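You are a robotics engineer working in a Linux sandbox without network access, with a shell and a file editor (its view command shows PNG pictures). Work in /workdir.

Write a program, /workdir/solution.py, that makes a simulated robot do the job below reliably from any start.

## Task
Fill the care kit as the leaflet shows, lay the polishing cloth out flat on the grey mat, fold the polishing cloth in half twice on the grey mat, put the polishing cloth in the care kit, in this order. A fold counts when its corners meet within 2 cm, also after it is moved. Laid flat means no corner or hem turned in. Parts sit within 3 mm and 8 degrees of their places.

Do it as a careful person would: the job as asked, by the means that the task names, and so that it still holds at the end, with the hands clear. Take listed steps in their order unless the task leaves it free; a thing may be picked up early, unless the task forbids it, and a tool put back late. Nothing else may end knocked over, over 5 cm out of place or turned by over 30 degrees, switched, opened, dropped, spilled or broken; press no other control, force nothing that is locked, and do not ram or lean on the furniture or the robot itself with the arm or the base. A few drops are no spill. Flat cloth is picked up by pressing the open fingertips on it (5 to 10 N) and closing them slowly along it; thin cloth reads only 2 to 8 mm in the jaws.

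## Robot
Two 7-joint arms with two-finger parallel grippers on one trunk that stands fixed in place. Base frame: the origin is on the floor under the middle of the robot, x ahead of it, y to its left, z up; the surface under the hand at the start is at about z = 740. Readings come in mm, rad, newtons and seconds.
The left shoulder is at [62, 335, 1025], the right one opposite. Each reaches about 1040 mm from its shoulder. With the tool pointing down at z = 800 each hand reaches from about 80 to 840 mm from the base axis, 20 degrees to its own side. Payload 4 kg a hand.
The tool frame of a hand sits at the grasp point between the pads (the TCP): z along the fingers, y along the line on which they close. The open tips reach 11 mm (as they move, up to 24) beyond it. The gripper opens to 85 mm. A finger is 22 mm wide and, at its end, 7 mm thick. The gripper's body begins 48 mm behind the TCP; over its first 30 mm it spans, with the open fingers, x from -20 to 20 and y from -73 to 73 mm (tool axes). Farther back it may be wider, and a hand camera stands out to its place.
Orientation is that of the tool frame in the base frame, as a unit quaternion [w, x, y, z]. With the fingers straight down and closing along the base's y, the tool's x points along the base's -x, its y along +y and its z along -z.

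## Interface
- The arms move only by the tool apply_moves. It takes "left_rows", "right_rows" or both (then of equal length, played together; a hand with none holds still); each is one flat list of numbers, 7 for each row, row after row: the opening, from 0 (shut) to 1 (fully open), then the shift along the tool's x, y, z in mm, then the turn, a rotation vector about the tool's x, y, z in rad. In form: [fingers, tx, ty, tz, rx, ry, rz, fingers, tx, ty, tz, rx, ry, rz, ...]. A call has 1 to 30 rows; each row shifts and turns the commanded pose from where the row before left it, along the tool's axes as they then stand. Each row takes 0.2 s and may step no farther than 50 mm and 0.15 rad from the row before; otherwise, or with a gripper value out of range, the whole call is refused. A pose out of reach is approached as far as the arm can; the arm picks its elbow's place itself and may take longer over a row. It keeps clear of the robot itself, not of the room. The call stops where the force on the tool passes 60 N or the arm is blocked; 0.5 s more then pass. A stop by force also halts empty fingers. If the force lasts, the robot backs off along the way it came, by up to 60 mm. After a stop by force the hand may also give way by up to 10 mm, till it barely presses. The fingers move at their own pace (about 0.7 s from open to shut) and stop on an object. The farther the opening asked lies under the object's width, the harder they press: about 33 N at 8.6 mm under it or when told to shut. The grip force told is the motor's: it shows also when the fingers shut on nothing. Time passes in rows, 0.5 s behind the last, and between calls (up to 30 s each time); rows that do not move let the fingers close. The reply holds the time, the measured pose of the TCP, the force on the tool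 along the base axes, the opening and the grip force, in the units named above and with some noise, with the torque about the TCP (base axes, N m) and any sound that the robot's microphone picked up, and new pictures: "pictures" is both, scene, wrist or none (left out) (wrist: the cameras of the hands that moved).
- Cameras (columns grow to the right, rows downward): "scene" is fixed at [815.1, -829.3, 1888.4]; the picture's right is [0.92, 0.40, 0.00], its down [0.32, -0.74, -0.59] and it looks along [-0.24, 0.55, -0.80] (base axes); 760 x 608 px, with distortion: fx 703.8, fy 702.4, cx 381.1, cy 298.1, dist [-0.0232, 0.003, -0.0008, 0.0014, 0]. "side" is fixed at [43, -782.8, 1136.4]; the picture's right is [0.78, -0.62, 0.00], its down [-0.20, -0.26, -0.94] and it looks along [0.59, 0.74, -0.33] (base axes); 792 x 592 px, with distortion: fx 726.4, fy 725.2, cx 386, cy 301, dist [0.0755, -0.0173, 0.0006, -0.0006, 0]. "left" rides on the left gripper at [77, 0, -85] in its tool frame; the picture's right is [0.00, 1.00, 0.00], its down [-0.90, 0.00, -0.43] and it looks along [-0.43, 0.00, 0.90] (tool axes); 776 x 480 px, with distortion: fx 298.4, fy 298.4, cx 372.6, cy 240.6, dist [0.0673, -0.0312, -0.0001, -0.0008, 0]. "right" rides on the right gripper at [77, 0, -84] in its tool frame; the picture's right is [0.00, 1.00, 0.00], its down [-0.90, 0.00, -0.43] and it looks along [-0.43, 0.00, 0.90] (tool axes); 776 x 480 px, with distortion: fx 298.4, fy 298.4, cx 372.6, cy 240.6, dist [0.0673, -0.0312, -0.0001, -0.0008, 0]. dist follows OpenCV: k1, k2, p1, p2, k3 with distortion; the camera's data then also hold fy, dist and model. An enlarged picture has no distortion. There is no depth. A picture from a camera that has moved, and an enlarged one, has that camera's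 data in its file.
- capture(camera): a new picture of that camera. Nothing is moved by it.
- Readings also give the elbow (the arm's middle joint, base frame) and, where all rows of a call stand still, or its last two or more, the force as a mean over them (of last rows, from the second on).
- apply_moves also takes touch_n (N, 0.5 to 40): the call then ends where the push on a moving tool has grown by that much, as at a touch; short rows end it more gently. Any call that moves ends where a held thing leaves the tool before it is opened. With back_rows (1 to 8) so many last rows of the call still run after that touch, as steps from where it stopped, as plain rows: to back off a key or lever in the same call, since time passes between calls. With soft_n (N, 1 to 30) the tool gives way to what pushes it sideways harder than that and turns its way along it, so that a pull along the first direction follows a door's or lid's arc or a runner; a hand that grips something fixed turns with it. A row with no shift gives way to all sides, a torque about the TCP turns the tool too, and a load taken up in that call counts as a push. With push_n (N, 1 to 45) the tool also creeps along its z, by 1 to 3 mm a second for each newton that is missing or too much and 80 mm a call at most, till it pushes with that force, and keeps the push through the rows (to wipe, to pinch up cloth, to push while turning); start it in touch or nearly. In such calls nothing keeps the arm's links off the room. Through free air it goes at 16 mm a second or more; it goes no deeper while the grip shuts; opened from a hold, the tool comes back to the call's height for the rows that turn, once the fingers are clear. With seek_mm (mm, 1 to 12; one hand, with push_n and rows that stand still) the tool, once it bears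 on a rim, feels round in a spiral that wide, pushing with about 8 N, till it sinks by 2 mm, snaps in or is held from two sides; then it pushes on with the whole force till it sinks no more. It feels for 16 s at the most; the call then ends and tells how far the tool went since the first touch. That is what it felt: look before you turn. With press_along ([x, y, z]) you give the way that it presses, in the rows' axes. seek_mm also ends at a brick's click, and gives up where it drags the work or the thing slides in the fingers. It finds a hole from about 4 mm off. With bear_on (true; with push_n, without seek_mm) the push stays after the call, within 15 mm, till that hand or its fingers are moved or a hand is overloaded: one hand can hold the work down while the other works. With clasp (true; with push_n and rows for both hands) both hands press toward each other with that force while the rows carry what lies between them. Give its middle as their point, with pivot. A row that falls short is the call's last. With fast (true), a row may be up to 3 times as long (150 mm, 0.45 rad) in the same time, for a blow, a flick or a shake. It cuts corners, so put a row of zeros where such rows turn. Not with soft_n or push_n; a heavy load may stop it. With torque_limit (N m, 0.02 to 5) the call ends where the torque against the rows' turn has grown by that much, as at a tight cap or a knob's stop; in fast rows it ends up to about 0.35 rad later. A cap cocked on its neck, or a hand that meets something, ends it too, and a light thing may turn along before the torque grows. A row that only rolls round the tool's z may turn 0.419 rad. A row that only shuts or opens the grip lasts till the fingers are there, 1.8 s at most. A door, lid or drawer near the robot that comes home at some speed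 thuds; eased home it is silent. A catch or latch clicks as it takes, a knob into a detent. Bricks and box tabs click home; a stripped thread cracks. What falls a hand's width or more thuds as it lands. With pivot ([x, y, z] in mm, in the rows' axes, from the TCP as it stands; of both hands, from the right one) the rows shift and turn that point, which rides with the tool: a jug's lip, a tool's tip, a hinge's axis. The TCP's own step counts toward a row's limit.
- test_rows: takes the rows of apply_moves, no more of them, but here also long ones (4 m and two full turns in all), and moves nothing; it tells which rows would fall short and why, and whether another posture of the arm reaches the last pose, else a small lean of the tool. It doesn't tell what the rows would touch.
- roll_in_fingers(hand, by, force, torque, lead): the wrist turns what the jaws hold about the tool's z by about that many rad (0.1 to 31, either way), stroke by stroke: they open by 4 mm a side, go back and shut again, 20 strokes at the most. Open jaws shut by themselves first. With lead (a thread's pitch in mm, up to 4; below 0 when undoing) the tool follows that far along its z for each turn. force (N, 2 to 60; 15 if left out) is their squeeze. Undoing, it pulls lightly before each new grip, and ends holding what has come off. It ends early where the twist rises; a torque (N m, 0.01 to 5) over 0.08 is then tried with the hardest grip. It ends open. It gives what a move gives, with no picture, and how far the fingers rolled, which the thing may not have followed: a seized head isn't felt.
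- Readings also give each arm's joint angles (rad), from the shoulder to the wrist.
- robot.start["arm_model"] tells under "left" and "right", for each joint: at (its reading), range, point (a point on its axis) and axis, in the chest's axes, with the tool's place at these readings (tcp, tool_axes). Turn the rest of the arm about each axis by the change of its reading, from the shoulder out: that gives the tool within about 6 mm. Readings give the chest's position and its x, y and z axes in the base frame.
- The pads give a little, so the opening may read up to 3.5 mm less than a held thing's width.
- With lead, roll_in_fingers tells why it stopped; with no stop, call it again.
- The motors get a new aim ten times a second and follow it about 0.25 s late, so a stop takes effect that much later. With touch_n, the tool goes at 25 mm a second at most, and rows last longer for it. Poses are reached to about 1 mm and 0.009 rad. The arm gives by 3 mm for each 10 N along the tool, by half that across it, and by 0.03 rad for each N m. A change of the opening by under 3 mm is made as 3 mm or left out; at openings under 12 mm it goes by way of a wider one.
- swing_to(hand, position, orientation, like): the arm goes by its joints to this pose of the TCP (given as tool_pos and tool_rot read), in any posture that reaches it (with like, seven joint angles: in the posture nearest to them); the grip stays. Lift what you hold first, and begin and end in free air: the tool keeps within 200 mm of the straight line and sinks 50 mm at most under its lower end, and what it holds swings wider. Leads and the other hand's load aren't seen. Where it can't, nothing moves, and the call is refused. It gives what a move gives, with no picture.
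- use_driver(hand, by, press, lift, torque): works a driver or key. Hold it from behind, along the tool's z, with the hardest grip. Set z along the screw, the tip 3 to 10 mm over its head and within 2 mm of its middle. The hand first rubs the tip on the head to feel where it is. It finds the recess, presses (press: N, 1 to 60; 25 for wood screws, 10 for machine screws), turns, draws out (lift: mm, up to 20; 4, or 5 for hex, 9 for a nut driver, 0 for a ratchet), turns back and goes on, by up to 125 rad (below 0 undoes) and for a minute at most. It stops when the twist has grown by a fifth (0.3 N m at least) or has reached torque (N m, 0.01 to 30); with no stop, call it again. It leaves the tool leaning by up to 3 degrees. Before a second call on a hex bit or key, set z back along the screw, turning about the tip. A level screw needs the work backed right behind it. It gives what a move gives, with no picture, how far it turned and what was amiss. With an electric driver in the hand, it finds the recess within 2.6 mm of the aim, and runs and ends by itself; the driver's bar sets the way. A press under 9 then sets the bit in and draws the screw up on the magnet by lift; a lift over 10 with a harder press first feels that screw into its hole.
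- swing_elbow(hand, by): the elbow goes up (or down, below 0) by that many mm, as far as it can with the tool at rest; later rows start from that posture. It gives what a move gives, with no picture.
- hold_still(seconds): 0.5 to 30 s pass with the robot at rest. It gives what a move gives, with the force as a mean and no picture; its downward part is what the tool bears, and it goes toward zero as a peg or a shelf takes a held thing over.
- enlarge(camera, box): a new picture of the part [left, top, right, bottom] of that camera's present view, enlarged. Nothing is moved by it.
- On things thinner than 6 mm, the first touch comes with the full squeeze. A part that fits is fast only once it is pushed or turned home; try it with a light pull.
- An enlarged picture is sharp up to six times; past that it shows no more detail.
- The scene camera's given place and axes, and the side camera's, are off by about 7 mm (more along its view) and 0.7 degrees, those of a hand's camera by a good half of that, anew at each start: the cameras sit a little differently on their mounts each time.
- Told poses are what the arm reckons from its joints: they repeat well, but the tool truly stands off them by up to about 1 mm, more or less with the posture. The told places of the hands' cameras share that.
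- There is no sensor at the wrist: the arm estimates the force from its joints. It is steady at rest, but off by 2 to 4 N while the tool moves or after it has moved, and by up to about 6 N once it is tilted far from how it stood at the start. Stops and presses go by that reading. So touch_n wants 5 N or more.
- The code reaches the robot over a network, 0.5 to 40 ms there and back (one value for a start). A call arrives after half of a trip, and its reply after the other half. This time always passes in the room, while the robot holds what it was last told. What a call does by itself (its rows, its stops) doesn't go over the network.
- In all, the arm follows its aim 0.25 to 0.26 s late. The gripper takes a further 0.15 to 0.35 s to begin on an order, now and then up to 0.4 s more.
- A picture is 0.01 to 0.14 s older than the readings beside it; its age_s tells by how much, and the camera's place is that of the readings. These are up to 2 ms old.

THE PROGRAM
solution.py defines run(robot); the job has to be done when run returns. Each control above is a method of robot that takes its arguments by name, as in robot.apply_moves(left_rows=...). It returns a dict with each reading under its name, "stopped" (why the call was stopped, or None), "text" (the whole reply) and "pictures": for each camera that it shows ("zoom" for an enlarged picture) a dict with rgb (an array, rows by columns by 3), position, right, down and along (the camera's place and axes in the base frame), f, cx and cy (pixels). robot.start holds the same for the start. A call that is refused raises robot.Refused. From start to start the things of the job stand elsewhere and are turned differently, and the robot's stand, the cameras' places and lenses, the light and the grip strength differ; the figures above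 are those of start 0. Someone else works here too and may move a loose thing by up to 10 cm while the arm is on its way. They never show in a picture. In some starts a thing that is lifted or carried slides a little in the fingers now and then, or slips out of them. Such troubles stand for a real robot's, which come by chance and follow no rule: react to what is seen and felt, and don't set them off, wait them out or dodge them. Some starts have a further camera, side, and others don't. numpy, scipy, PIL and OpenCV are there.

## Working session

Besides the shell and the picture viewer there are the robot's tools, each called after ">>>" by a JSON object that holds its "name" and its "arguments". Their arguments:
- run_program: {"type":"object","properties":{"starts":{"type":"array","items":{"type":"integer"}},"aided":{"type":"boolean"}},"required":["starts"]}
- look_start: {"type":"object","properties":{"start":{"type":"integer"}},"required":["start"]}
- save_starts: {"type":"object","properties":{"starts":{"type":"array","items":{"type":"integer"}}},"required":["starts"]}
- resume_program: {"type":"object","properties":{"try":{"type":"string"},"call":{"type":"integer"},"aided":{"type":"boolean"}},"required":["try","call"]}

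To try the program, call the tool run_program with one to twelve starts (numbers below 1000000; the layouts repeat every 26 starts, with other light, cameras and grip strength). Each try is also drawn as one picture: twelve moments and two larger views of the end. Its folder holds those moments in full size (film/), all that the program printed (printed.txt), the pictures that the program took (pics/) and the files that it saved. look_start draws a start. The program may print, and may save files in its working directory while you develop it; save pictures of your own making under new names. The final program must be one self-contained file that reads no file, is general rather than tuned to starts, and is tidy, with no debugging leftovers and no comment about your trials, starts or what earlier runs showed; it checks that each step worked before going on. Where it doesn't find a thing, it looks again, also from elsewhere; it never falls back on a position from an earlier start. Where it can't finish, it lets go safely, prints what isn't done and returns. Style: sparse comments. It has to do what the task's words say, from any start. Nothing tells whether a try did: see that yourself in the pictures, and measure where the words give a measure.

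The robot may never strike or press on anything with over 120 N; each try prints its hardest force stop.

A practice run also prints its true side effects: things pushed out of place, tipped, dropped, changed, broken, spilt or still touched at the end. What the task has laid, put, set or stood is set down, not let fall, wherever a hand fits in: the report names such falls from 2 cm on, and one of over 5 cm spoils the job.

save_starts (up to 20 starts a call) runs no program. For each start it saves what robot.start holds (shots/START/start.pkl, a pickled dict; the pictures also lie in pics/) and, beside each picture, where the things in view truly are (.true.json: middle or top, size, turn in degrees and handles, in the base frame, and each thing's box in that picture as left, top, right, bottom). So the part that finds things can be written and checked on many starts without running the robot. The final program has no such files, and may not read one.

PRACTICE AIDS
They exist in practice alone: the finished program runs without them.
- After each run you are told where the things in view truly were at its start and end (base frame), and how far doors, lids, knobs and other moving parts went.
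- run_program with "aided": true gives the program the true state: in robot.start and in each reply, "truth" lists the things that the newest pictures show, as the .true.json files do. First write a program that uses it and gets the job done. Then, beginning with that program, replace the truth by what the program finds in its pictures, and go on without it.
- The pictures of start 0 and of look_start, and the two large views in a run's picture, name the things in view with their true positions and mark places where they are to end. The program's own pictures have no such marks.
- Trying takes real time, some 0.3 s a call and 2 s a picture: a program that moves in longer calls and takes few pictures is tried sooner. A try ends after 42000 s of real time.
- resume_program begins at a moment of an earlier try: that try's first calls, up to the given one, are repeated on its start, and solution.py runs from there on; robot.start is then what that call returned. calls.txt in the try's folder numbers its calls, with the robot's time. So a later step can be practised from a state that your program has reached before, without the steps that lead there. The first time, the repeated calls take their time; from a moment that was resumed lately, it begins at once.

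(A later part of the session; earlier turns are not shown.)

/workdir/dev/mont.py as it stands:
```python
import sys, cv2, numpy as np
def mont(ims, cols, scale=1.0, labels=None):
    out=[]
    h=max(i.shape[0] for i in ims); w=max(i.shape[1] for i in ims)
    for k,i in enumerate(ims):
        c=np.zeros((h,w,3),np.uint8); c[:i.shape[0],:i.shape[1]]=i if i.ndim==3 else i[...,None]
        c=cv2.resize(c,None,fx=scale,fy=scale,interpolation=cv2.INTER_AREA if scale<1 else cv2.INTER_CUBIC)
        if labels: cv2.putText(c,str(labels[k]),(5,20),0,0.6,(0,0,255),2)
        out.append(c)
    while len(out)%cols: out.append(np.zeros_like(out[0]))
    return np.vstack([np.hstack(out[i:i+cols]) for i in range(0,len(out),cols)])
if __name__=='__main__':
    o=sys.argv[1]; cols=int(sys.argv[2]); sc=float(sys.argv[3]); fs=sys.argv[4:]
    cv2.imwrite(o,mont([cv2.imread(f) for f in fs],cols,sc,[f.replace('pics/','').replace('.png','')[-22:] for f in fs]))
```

>>> {"name": "run_program", "arguments": {"starts": [0,1,2,3,4,5,6,7,11,14,19,22], "aided": true}}

```text
start 0: the program ran to its end; ended at 18 s after 6 calls; force stops 0; side effects: none; picture: runs/017_start0/film.png
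truly, at the start (base frame, mm): link tube middle [605.0, 358.0, 769.0], turned -48.0 degrees; cleaner bottle middle [671.0, 206.0, 776.0], turned 177.0 degrees; polish tin middle [589.0, 259.0, 754.0], turned 154.0 degrees; black loupe middle [766.0, 289.0, 757.0], turned -10.0 degrees; polishing cloth middle [627.0, -71.0, 748.0], its own corners [[506.0, -50.0, 741.0], [457.0, -130.0, 749.0], [724.0, -157.0, 741.0], [728.0, 84.0, 742.0]], 44% lying open; grey mat top [615.0, -60.0, 740.0], turned -90.0 degrees; care kit top [557.0, -382.0, 745.0], turned -90.0 degrees; care kit middle [595.0, -382.0, 753.0], turned -90.0 degrees; care kit leaflet middle [884.0, -69.0, 873.0], turned -89.0 degrees
truly, at the end (base frame, mm): link tube middle [605.0, 358.0, 769.0], turned -48.0 degrees; cleaner bottle middle [671.0, 206.0, 776.0], turned 177.0 degrees; polish tin middle [589.0, 259.0, 754.0], turned 154.0 degrees; black loupe middle [766.0, 289.0, 757.0], turned -10.0 degrees; polishing cloth middle [627.0, -71.0, 748.0], its own corners [[506.0, -50.0, 741.0], [457.0, -130.0, 749.0], [724.0, -157.0, 741.0], [728.0, 84.0, 742.0]], 44% lying open; grey mat top [615.0, -60.0, 740.0], turned -90.0 degrees; care kit top [557.0, -382.0, 745.0], turned -90.0 degrees; care kit middle [595.0, -382.0, 753.0], turned -90.0 degrees; care kit leaflet middle [884.0, -69.0, 873.0], turned -89.0 degrees

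start 1: the program ran to its end; ended at 19 s after 6 calls; force stops 0; side effects: none; picture: runs/017_start1/film.png
truly, at the start (base frame, mm): link tube middle [663.0, 289.0, 769.0], turned 45.0 degrees; cleaner bottle middle [741.0, 306.0, 776.0], turned 0.0 degrees; polish tin middle [769.0, 427.0, 754.0], turned 79.0 degrees; black loupe middle [667.0, 229.0, 757.0], turned 131.0 degrees; polishing cloth middle [710.0, -27.0, 748.0], its own corners [[600.0, 24.0, 741.0], [531.0, -37.0, 748.0], [783.0, -134.0, 741.0], [853.0, 94.0, 741.0]], 44% lying open; grey mat top [715.0, -10.0, 740.0], turned -90.0 degrees; care kit top [657.0, -332.0, 745.0], turned -90.0 degrees
truly, at the end (base frame, mm): link tube middle [663.0, 289.0, 769.0], turned 45.0 degrees; cleaner bottle middle [741.0, 306.0, 776.0], turned 0.0 degrees; polish tin middle [769.0, 427.0, 754.0], turned 79.0 degrees; black loupe middle [667.0, 229.0, 757.0], turned 131.0 degrees; polishing cloth middle [710.0, -27.0, 748.0], its own corners [[600.0, 24.0, 741.0], [531.0, -37.0, 748.0], [783.0, -134.0, 741.0], [853.0, 94.0, 741.0]], 44% lying open; grey mat top [715.0, -10.0, 740.0], turned -90.0 degrees; care kit top [657.0, -332.0, 745.0], turned -90.0 degrees; care kit middle [695.0, -332.0, 753.0], turned -90.0 degrees; care kit leaflet middle [1020.0, -83.0, 873.0], turned -90.0 degrees; tool rest middle [645.0, -716.0, 765.0], turned -90.0 degrees; steel clamp nut middle [578.0, -694.0, 755.0], turned -90.0 degrees; clamp board middle [612.0, -716.0, 753.0], turned -90.0 degrees; headstock middle [790.0, -748.0, 769.0], turned -90.0 degrees; steel clamp nut middle [578.0, -738.0, 755.0], turned -90.0 degrees

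start 2: the program ran to its end; ended at 17 s after 6 calls; force stops 0; side effects: none; picture: runs/017_start2/film.png
truly, at the start (base frame, mm): link tube middle [605.0, 343.0, 769.0], turned -121.0 degrees; cleaner bottle middle [523.0, 251.0, 776.0], turned -161.0 degrees; polish tin middle [660.0, 263.0, 754.0], turned 72.0 degrees; black loupe middle [743.0, 316.0, 757.0], turned -96.0 degrees; polishing cloth middle [665.0, 26.0, 748.0], its own corners [[545.0, 4.0, 741.0], [524.0, -85.0, 748.0], [785.0, -22.0, 741.0], [710.0, 206.0, 742.0]], 44% lying open; grey mat top [665.0, -10.0, 740.0], turned -90.0 degrees; care kit top [607.0, -332.0, 745.0], turned -90.0 degrees; care kit middle [645.0, -332.0, 753.0], turned -90.0 degrees
truly, at the end (base frame, mm): link tube middle [605.0, 343.0, 769.0], turned -121.0 degrees; cleaner bottle middle [523.0, 251.0, 776.0], turned -161.0 degrees; polish tin middle [660.0, 263.0, 754.0], turned 72.0 degrees; black loupe middle [743.0, 316.0, 757.0], turned -96.0 degrees; polishing cloth middle [665.0, 26.0, 748.0], its own corners [[545.0, 4.0, 741.0], [524.0, -85.0, 748.0], [785.0, -22.0, 741.0], [710.0, 206.0, 742.0]], 44% lying open; grey mat top [665.0, -10.0, 740.0], turned -90.0 degrees; care kit top [607.0, -332.0, 745.0], turned -90.0 degrees; care kit middle [645.0, -332.0, 753.0], turned -90.0 degrees; care kit leaflet middle [973.0, 25.0, 873.0], turned -78.0 degrees; brass bearing cap middle [668.0, -720.0, 752.0], turned -90.0 degrees; tool rest middle [595.0, -716.0, 765.0], turned -90.0 degrees; steel clamp nut middle [528.0, -694.0, 755.0], turned -90.0 degrees; clamp board middle [562.0, -716.0, 753.0], turned -90.0 degrees; headstock middle [740.0, -748.0, 769.0], turned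 -90.0 degrees; steel clamp nut middle [528.0, -738.0, 755.0], turned -90.0 degrees

start 3: the program ran to its end; ended at 17 s after 6 calls; force stops 0; side effects: none; picture: runs/017_start3/film.png
truly, at the start (base frame, mm): link tube middle [771.0, 270.0, 769.0], turned -60.0 degrees; cleaner bottle middle [721.0, 241.0, 776.0], turned 149.0 degrees; polish tin middle [671.0, 306.0, 754.0], turned 82.0 degrees; black loupe middle [607.0, 369.0, 757.0], turned 38.0 degrees; polishing cloth middle [703.0, 17.0, 748.0], its own corners [[582.0, 40.0, 741.0], [531.0, -36.0, 749.0], [797.0, -73.0, 741.0], [809.0, 169.0, 742.0]], 44% lying open; grey mat top [715.0, -10.0, 740.0], turned -90.0 degrees; care kit top [657.0, -332.0, 745.0], turned -90.0 degrees; care kit middle [695.0, -332.0, 753.0], turned -90.0 degrees
truly, at the end (base frame, mm): link tube middle [771.0, 270.0, 769.0], turned -60.0 degrees; cleaner bottle middle [721.0, 241.0, 776.0], turned 149.0 degrees; polish tin middle [671.0, 306.0, 754.0], turned 82.0 degrees; black loupe middle [607.0, 369.0, 757.0], turned 38.0 degrees; polishing cloth middle [703.0, 17.0, 748.0], its own corners [[582.0, 40.0, 741.0], [531.0, -36.0, 749.0], [797.0, -73.0, 741.0], [809.0, 169.0, 742.0]], 44% lying open; grey mat top [715.0, -10.0, 740.0], turned -90.0 degrees; care kit top [657.0, -332.0, 745.0], turned -90.0 degrees; care kit middle [695.0, -332.0, 753.0], turned -90.0 degrees; care kit leaflet middle [972.0, 6.0, 873.0], turned -92.0 degrees

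start 4: the program ran to its end; ended at 18 s after 6 calls; force stops 0; side effects: none; picture: runs/017_start4/film.png
truly, at the start (base frame, mm): link tube middle [554.0, 398.0, 769.0], turned 162.0 degrees; cleaner bottle middle [542.0, 258.0, 776.0], turned -160.0 degrees; polish tin middle [718.0, 300.0, 754.0], turned -124.0 degrees; black loupe middle [609.0, 278.0, 757.0], turned -77.0 degrees; polishing cloth middle [602.0, 53.0, 748.0], its own corners [[488.0, 96.0, 741.0], [424.0, 30.0, 749.0], [683.0, -49.0, 741.0], [736.0, 184.0, 742.0]], 45% lying open; grey mat top [615.0, 40.0, 740.0], turned -90.0 degrees; care kit top [557.0, -282.0, 745.0], turned -90.0 degrees; care kit middle [595.0, -282.0, 753.0], turned -90.0 degrees; care kit leaflet middle [915.0, -130.0, 873.0], turned -79.0 degrees
truly, at the end (base frame, mm): link tube middle [554.0, 398.0, 769.0], turned 162.0 degrees; cleaner bottle middle [542.0, 258.0, 776.0], turned -160.0 degrees; polish tin middle [718.0, 300.0, 754.0], turned -124.0 degrees; black loupe middle [609.0, 278.0, 757.0], turned -77.0 degrees; polishing cloth middle [602.0, 53.0, 748.0], its own corners [[488.0, 96.0, 741.0], [424.0, 30.0, 749.0], [683.0, -49.0, 741.0], [736.0, 184.0, 742.0]], 45% lying open; grey mat top [615.0, 40.0, 740.0], turned -90.0 degrees; care kit top [557.0, -282.0, 745.0], turned -90.0 degrees; care kit middle [595.0, -282.0, 753.0], turned -90.0 degrees; care kit leaflet middle [915.0, -130.0, 873.0], turned -79.0 degrees

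start 5: the program ran to its end; ended at 18 s after 6 calls; force stops 0; side effects: none; picture: runs/017_start5/film.png
truly, at the start (base frame, mm): link tube middle [484.0, 324.0, 769.0], turned -56.0 degrees; cleaner bottle middle [427.0, 252.0, 776.0], turned -24.0 degrees; polish tin middle [663.0, 262.0, 754.0], turned -157.0 degrees; black loupe middle [620.0, 413.0, 757.0], turned 21.0 degrees; polishing cloth middle [605.0, 37.0, 748.0], its own corners [[484.0, 49.0, 741.0], [439.0, -30.0, 748.0], [709.0, -43.0, 741.0], [699.0, 198.0, 742.0]], 44% lying open; grey mat top [615.0, 40.0, 740.0], turned -90.0 degrees; care kit top [557.0, -282.0, 745.0], turned -90.0 degrees; care kit middle [595.0, -282.0, 753.0], turned -90.0 degrees
truly, at the end (base frame, mm): link tube middle [484.0, 324.0, 769.0], turned -56.0 degrees; cleaner bottle middle [427.0, 252.0, 776.0], turned -24.0 degrees; polish tin middle [663.0, 262.0, 754.0], turned -157.0 degrees; black loupe middle [620.0, 413.0, 757.0], turned 21.0 degrees; polishing cloth middle [605.0, 37.0, 748.0], its own corners [[484.0, 49.0, 741.0], [439.0, -30.0, 748.0], [709.0, -43.0, 741.0], [699.0, 198.0, 742.0]], 44% lying open; grey mat top [615.0, 40.0, 740.0], turned -90.0 degrees; care kit top [557.0, -282.0, 745.0], turned -90.0 degrees; care kit middle [595.0, -282.0, 753.0], turned -90.0 degrees; care kit leaflet middle [895.0, -41.0, 873.0], turned -83.0 degrees; brass bearing cap middle [618.0, -670.0, 752.0], turned -90.0 degrees; tool rest middle [545.0, -666.0, 765.0], turned -90.0 degrees; steel clamp nut middle [478.0, -644.0, 755.0], turned -90.0 degrees; clamp board middle [512.0, -666.0, 753.0], turned -90.0 degrees; headstock middle [690.0, -698.0, 769.0], turned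 -90.0 degrees; steel clamp nut middle [478.0, -688.0, 755.0], turned -90.0 degrees

start 6: the program ran to its end; ended at 18 s after 6 calls; force stops 0; side effects: none; picture: runs/017_start6/film.png
truly, at the start (base frame, mm): link tube middle [772.0, 351.0, 769.0], turned 83.0 degrees; cleaner bottle middle [702.0, 399.0, 776.0], turned -2.0 degrees; polish tin middle [556.0, 255.0, 754.0], turned -10.0 degrees; black loupe middle [458.0, 287.0, 757.0], turned -9.0 degrees; polishing cloth middle [657.0, 15.0, 747.0], its own corners [[539.0, -15.0, 741.0], [522.0, -103.0, 745.0], [781.0, -24.0, 741.0], [693.0, 198.0, 741.0]], 44% lying open; grey mat top [615.0, -10.0, 740.0], turned -90.0 degrees; care kit top [557.0, -332.0, 745.0], turned -90.0 degrees; care kit middle [595.0, -332.0, 753.0], turned -90.0 degrees; care kit leaflet middle [911.0, -109.0, 873.0], turned -96.0 degrees
truly, at the end (base frame, mm): link tube middle [772.0, 351.0, 769.0], turned 83.0 degrees; cleaner bottle middle [702.0, 399.0, 776.0], turned -2.0 degrees; polish tin middle [556.0, 255.0, 754.0], turned -10.0 degrees; black loupe middle [458.0, 287.0, 757.0], turned -9.0 degrees; polishing cloth middle [657.0, 15.0, 747.0], its own corners [[539.0, -15.0, 741.0], [522.0, -103.0, 745.0], [781.0, -24.0, 741.0], [693.0, 198.0, 741.0]], 44% lying open; grey mat top [615.0, -10.0, 740.0], turned -90.0 degrees; care kit top [557.0, -332.0, 745.0], turned -90.0 degrees; care kit middle [595.0, -332.0, 753.0], turned -90.0 degrees; care kit leaflet middle [911.0, -109.0, 873.0], turned -96.0 degrees; steel clamp nut middle [478.0, -694.0, 755.0], turned -90.0 degrees; clamp board middle [512.0, -716.0, 753.0], turned -90.0 degrees; headstock middle [690.0, -748.0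, 769.0], turned -90.0 degrees; steel clamp nut middle [478.0, -738.0, 755.0], turned -90.0 degrees

start 7: the program ran to its end; ended at 18 s after 6 calls; force stops 0; side effects: none; picture: runs/017_start7/film.png
truly, at the start (base frame, mm): link tube middle [718.0, 203.0, 769.0], turned 174.0 degrees; cleaner bottle middle [400.0, 178.0, 776.0], turned 180.0 degrees; polish tin middle [541.0, 337.0, 754.0], turned -51.0 degrees; black loupe middle [557.0, 218.0, 757.0], turned 67.0 degrees; polishing cloth middle [546.0, -59.0, 748.0], its own corners [[426.0, -30.0, 741.0], [374.0, -103.0, 742.0], [635.0, -151.0, 741.0], [660.0, 88.0, 742.0]], 44% lying open; grey mat top [565.0, -60.0, 740.0], turned -90.0 degrees; care kit top [507.0, -382.0, 745.0], turned -90.0 degrees; care kit middle [545.0, -382.0, 753.0], turned -90.0 degrees
truly, at the end (base frame, mm): link tube middle [718.0, 203.0, 769.0], turned 174.0 degrees; cleaner bottle middle [400.0, 178.0, 776.0], turned 180.0 degrees; polish tin middle [541.0, 337.0, 754.0], turned -51.0 degrees; black loupe middle [557.0, 218.0, 757.0], turned 67.0 degrees; polishing cloth middle [546.0, -59.0, 748.0], its own corners [[426.0, -30.0, 741.0], [374.0, -103.0, 742.0], [635.0, -151.0, 741.0], [660.0, 88.0, 742.0]], 44% lying open; grey mat top [565.0, -60.0, 740.0], turned -90.0 degrees; care kit top [507.0, -382.0, 745.0], turned -90.0 degrees; care kit middle [545.0, -382.0, 753.0], turned -90.0 degrees; care kit leaflet middle [848.0, -254.0, 873.0], turned -87.0 degrees; brass bearing cap middle [568.0, -770.0, 752.0], turned -90.0 degrees; tool rest middle [495.0, -766.0, 765.0], turned -90.0 degrees; clamp board middle [462.0, -766.0, 753.0], turned -90.0 degrees; headstock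 middle [640.0, -798.0, 769.0], turned -90.0 degrees

start 11: the program ran to its end; ended at 17 s after 6 calls; force stops 0; side effects: none; picture: runs/017_start11/film.png
truly, at the start (base frame, mm): link tube middle [680.0, 305.0, 769.0], turned 121.0 degrees; cleaner bottle middle [550.0, 344.0, 776.0], turned -97.0 degrees; polish tin middle [574.0, 265.0, 754.0], turned -179.0 degrees; black loupe middle [710.0, 255.0, 757.0], turned -129.0 degrees; polishing cloth middle [709.0, 42.0, 748.0], its own corners [[589.0, 17.0, 741.0], [571.0, -70.0, 742.0], [826.0, -7.0, 741.0], [750.0, 224.0, 742.0]], 44% lying open; grey mat top [665.0, 40.0, 740.0], turned -90.0 degrees; care kit top [607.0, -282.0, 745.0], turned -90.0 degrees; care kit middle [645.0, -282.0, 753.0], turned -90.0 degrees
truly, at the end (base frame, mm): link tube middle [680.0, 305.0, 769.0], turned 121.0 degrees; cleaner bottle middle [550.0, 344.0, 776.0], turned -97.0 degrees; polish tin middle [574.0, 265.0, 754.0], turned -179.0 degrees; black loupe middle [710.0, 255.0, 757.0], turned -129.0 degrees; polishing cloth middle [709.0, 42.0, 748.0], its own corners [[589.0, 17.0, 741.0], [571.0, -70.0, 742.0], [826.0, -7.0, 741.0], [750.0, 224.0, 742.0]], 44% lying open; grey mat top [665.0, 40.0, 740.0], turned -90.0 degrees; care kit top [607.0, -282.0, 745.0], turned -90.0 degrees; care kit middle [645.0, -282.0, 753.0], turned -90.0 degrees; care kit leaflet middle [970.0, -51.0, 873.0], turned -80.0 degrees; brass bearing cap middle [668.0, -670.0, 752.0], turned -90.0 degrees; tool rest middle [595.0, -666.0, 765.0], turned -90.0 degrees; steel clamp nut middle [528.0, -644.0, 755.0], turned -90.0 degrees; clamp board middle [562.0, -666.0, 753.0], turned -90.0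 degrees; headstock middle [740.0, -698.0, 769.0], turned -90.0 degrees; steel clamp nut middle [528.0, -688.0, 755.0], turned -90.0 degrees

start 14: the program ran to its end; ended at 19 s after 6 calls; force stops 0; side effects: none; picture: runs/017_start14/film.png
truly, at the start (base frame, mm): link tube middle [388.0, 343.0, 769.0], turned 60.0 degrees; cleaner bottle middle [617.0, 380.0, 776.0], turned 22.0 degrees; polish tin middle [444.0, 495.0, 754.0], turned 142.0 degrees; black loupe middle [621.0, 303.0, 757.0], turned -77.0 degrees; polishing cloth middle [592.0, 107.0, 748.0], its own corners [[471.0, 107.0, 741.0], [433.0, 33.0, 742.0], [697.0, 27.0, 742.0], [673.0, 272.0, 743.0]], 44% lying open; grey mat top [565.0, 90.0, 740.0], turned -90.0 degrees; care kit top [507.0, -232.0, 745.0], turned -90.0 degrees; care kit middle [545.0, -232.0, 753.0], turned -90.0 degrees
truly, at the end (base frame, mm): link tube middle [388.0, 343.0, 769.0], turned 60.0 degrees; cleaner bottle middle [617.0, 380.0, 776.0], turned 22.0 degrees; polish tin middle [444.0, 495.0, 754.0], turned 142.0 degrees; black loupe middle [621.0, 303.0, 757.0], turned -77.0 degrees; polishing cloth middle [592.0, 107.0, 748.0], its own corners [[471.0, 107.0, 741.0], [433.0, 33.0, 742.0], [697.0, 27.0, 742.0], [673.0, 272.0, 743.0]], 44% lying open; grey mat top [565.0, 90.0, 740.0], turned -90.0 degrees; care kit top [507.0, -232.0, 745.0], turned -90.0 degrees; care kit middle [545.0, -232.0, 753.0], turned -90.0 degrees; care kit leaflet middle [842.0, -79.0, 873.0], turned -93.0 degrees; brass bearing cap middle [568.0, -620.0, 752.0], turned -90.0 degrees; tool rest middle [495.0, -616.0, 765.0], turned -90.0 degrees; steel clamp nut middle [428.0, -594.0, 755.0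], turned -90.0 degrees; clamp board middle [462.0, -616.0, 753.0], turned -90.0 degrees; headstock middle [640.0, -648.0, 769.0], turned -90.0 degrees; steel clamp nut middle [428.0, -638.0, 755.0], turned -90.0 degrees

start 19: the program ran to its end; ended at 18 s after 6 calls; force stops 0; side effects: none; picture: runs/017_start19/film.png
truly, at the start (base frame, mm): link tube middle [679.0, 487.0, 769.0], turned -84.0 degrees; cleaner bottle middle [479.0, 480.0, 776.0], turned 174.0 degrees; polish tin middle [703.0, 408.0, 754.0], turned 132.0 degrees; black loupe middle [498.0, 306.0, 757.0], turned 138.0 degrees; polishing cloth middle [687.0, 155.0, 747.0], its own corners [[565.0, 168.0, 741.0], [521.0, 91.0, 744.0], [788.0, 74.0, 741.0], [782.0, 315.0, 742.0]], 44% lying open; grey mat top [665.0, 90.0, 740.0], turned -90.0 degrees; care kit top [607.0, -232.0, 745.0], turned -90.0 degrees; care kit middle [645.0, -232.0, 753.0], turned -90.0 degrees
truly, at the end (base frame, mm): link tube middle [679.0, 487.0, 769.0], turned -84.0 degrees; cleaner bottle middle [479.0, 480.0, 776.0], turned 174.0 degrees; polish tin middle [703.0, 408.0, 754.0], turned 132.0 degrees; black loupe middle [498.0, 306.0, 757.0], turned 138.0 degrees; polishing cloth middle [687.0, 155.0, 747.0], its own corners [[565.0, 168.0, 741.0], [521.0, 91.0, 744.0], [788.0, 74.0, 741.0], [782.0, 315.0, 742.0]], 44% lying open; grey mat top [665.0, 90.0, 740.0], turned -90.0 degrees; care kit top [607.0, -232.0, 745.0], turned -90.0 degrees; care kit middle [645.0, -232.0, 753.0], turned -90.0 degrees; care kit leaflet middle [953.0, 16.0, 873.0], turned -93.0 degrees; brass bearing cap middle [668.0, -620.0, 752.0], turned -90.0 degrees; tool rest middle [595.0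, -616.0, 765.0], turned -90.0 degrees; steel clamp nut middle [528.0, -594.0, 755.0], turned -90.0 degrees; clamp board middle [562.0, -616.0, 753.0], turned -90.0 degrees; headstock middle [740.0, -648.0, 769.0], turned -90.0 degrees; steel clamp nut middle [528.0, -638.0, 755.0], turned -90.0 degrees

start 22: the program ran to its end; ended at 17 s after 6 calls; force stops 0; side effects: none; picture: runs/017_start22/film.png
truly, at the start (base frame, mm): link tube middle [545.0, 220.0, 769.0], turned -13.0 degrees; cleaner bottle middle [485.0, 217.0, 776.0], turned -133.0 degrees; polish tin middle [779.0, 361.0, 754.0], turned 42.0 degrees; black loupe middle [630.0, 279.0, 757.0], turned 17.0 degrees; polishing cloth middle [634.0, 23.0, 748.0], its own corners [[516.0, 58.0, 741.0], [458.0, -13.0, 748.0], [721.0, -74.0, 741.0], [754.0, 164.0, 741.0]], 44% lying open; grey mat top [665.0, -10.0, 740.0], turned -90.0 degrees; care kit top [607.0, -332.0, 745.0], turned -90.0 degrees; care kit middle [645.0, -332.0, 753.0], turned -90.0 degrees
truly, at the end (base frame, mm): link tube middle [545.0, 220.0, 769.0], turned -13.0 degrees; cleaner bottle middle [485.0, 217.0, 776.0], turned -133.0 degrees; polish tin middle [779.0, 361.0, 754.0], turned 42.0 degrees; black loupe middle [630.0, 279.0, 757.0], turned 17.0 degrees; polishing cloth middle [634.0, 23.0, 748.0], its own corners [[516.0, 58.0, 741.0], [458.0, -13.0, 748.0], [721.0, -74.0, 741.0], [754.0, 164.0, 741.0]], 44% lying open; grey mat top [665.0, -10.0, 740.0], turned -90.0 degrees; care kit top [607.0, -332.0, 745.0], turned -90.0 degrees; care kit middle [645.0, -332.0, 753.0], turned -90.0 degrees; care kit leaflet middle [982.0, -93.0, 873.0], turned -100.0 degrees; brass bearing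 cap middle [668.0, -720.0, 752.0], turned -90.0 degrees; tool rest middle [595.0, -716.0, 765.0], turned -90.0 degrees; steel clamp nut middle [528.0, -694.0, 755.0], turned -90.0 degrees; clamp board middle [562.0, -716.0, 753.0], turned -90.0 degrees; headstock middle [740.0, -748.0, 769.0], turned -90.0 degrees; steel clamp nut middle [528.0, -738.0, 755.0], turned -90.0 degrees
```

```bash
cd /workdir; ls runs/017_start1/pics | head -30; grep -h REACH runs/017_start*/log.txt | cut -c1-150; python3 dev/mont.py view/m.png 2 0.9 $(ls runs/017_start1/pics/00[1-9]_{left,right}.png | sort)
```

```text
000_left.json
000_left.png
000_right.json
000_right.png
000_scene.json
000_scene.png
000_side.json
000_side.png
004_left.json
004_left.png
004_right.json
004_right.png
005_left.json
005_left.png
005_right.json
005_right.png
007_left.json
007_left.png
007_right.json
007_right.png
008_left.json
008_left.png
008_right.json
008_right.png
```

View /workdir/view/m.png

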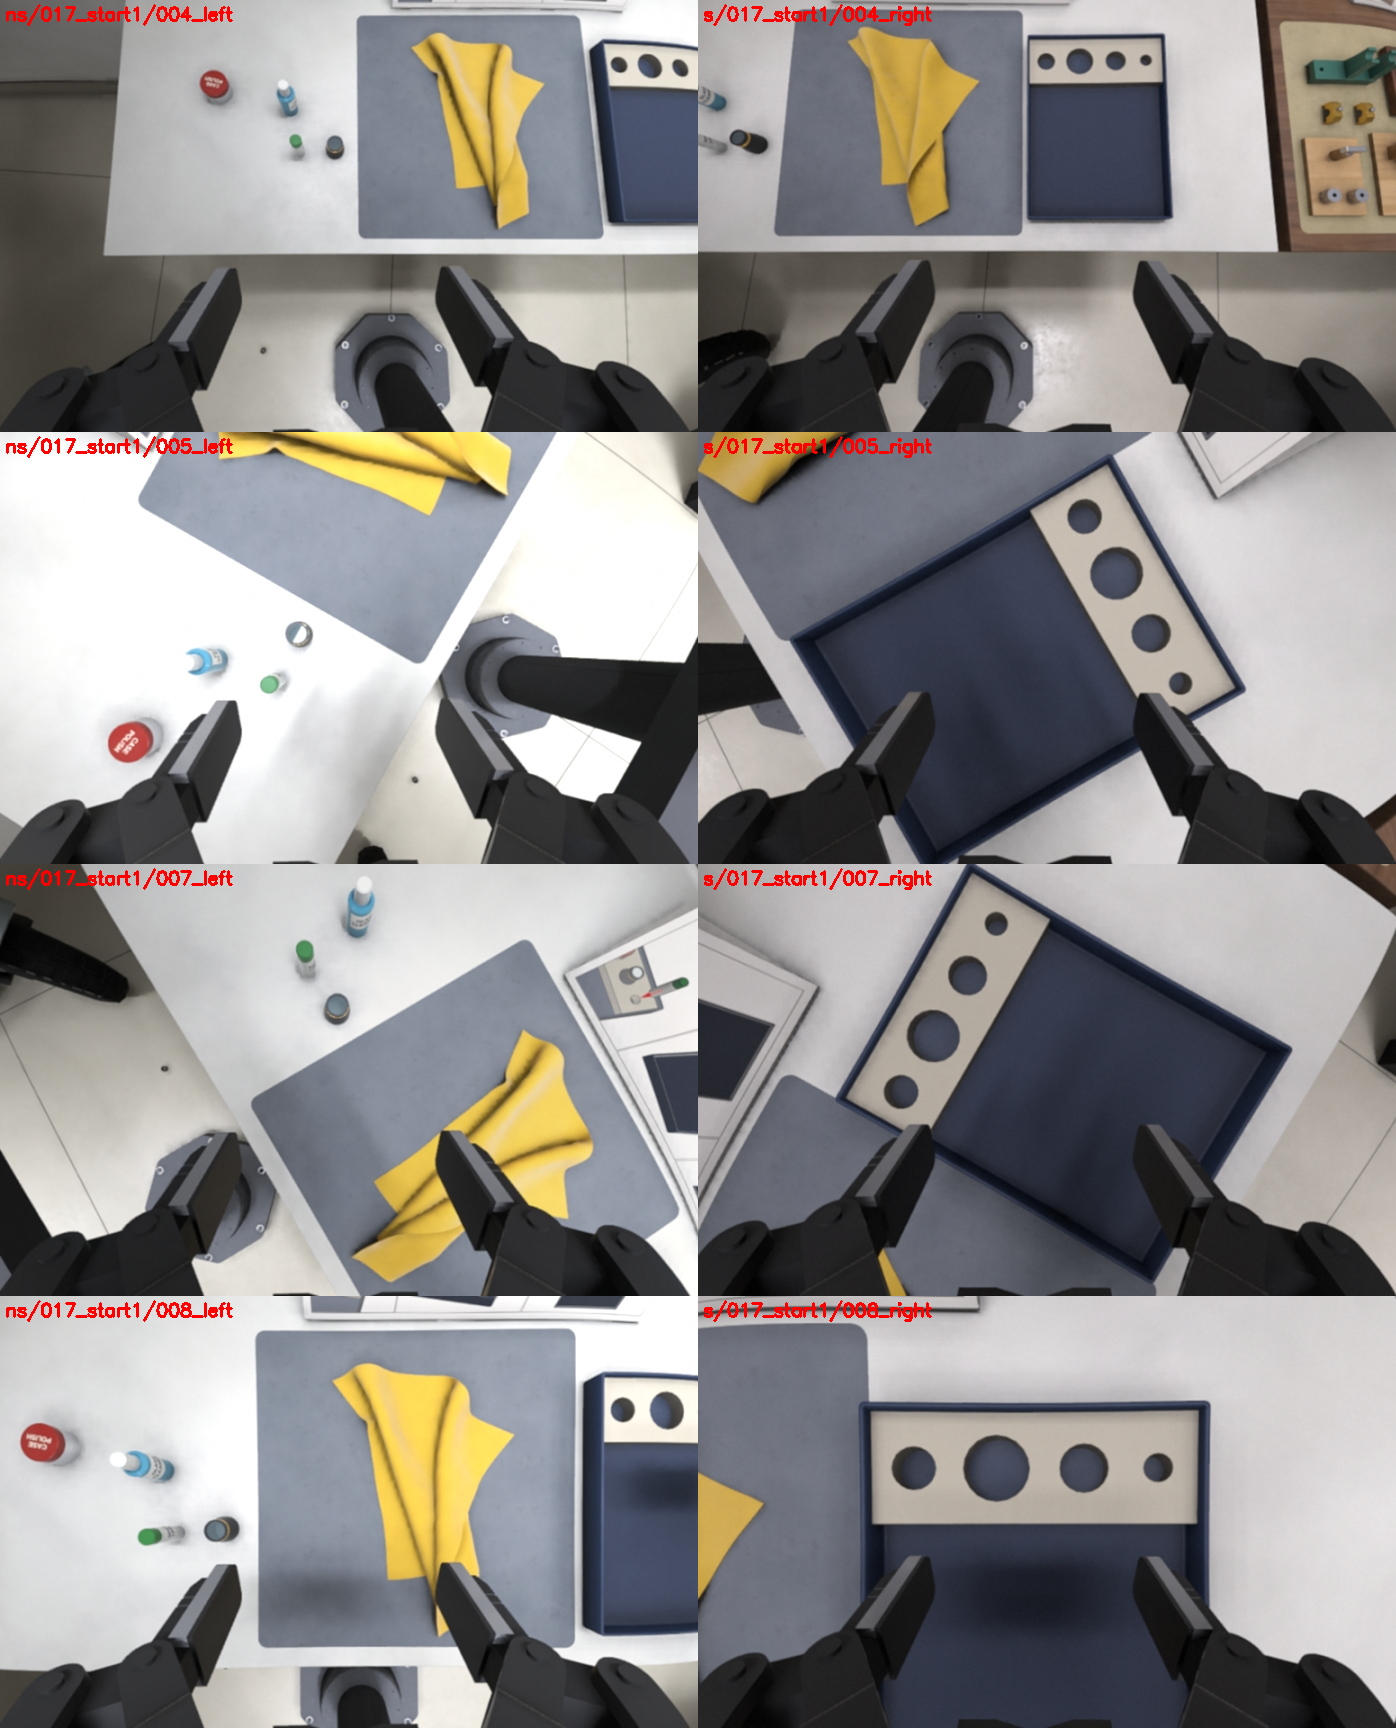

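```bash
cd /workdir; python3 dev/mont.py view/m.png 4 0.5 $(for s in 0 2 3 4 5 6 7 11 14 19 22 1; do ls runs/017_start$s/pics/004_{left,right}.png; done)
```

```text
(no output)
```

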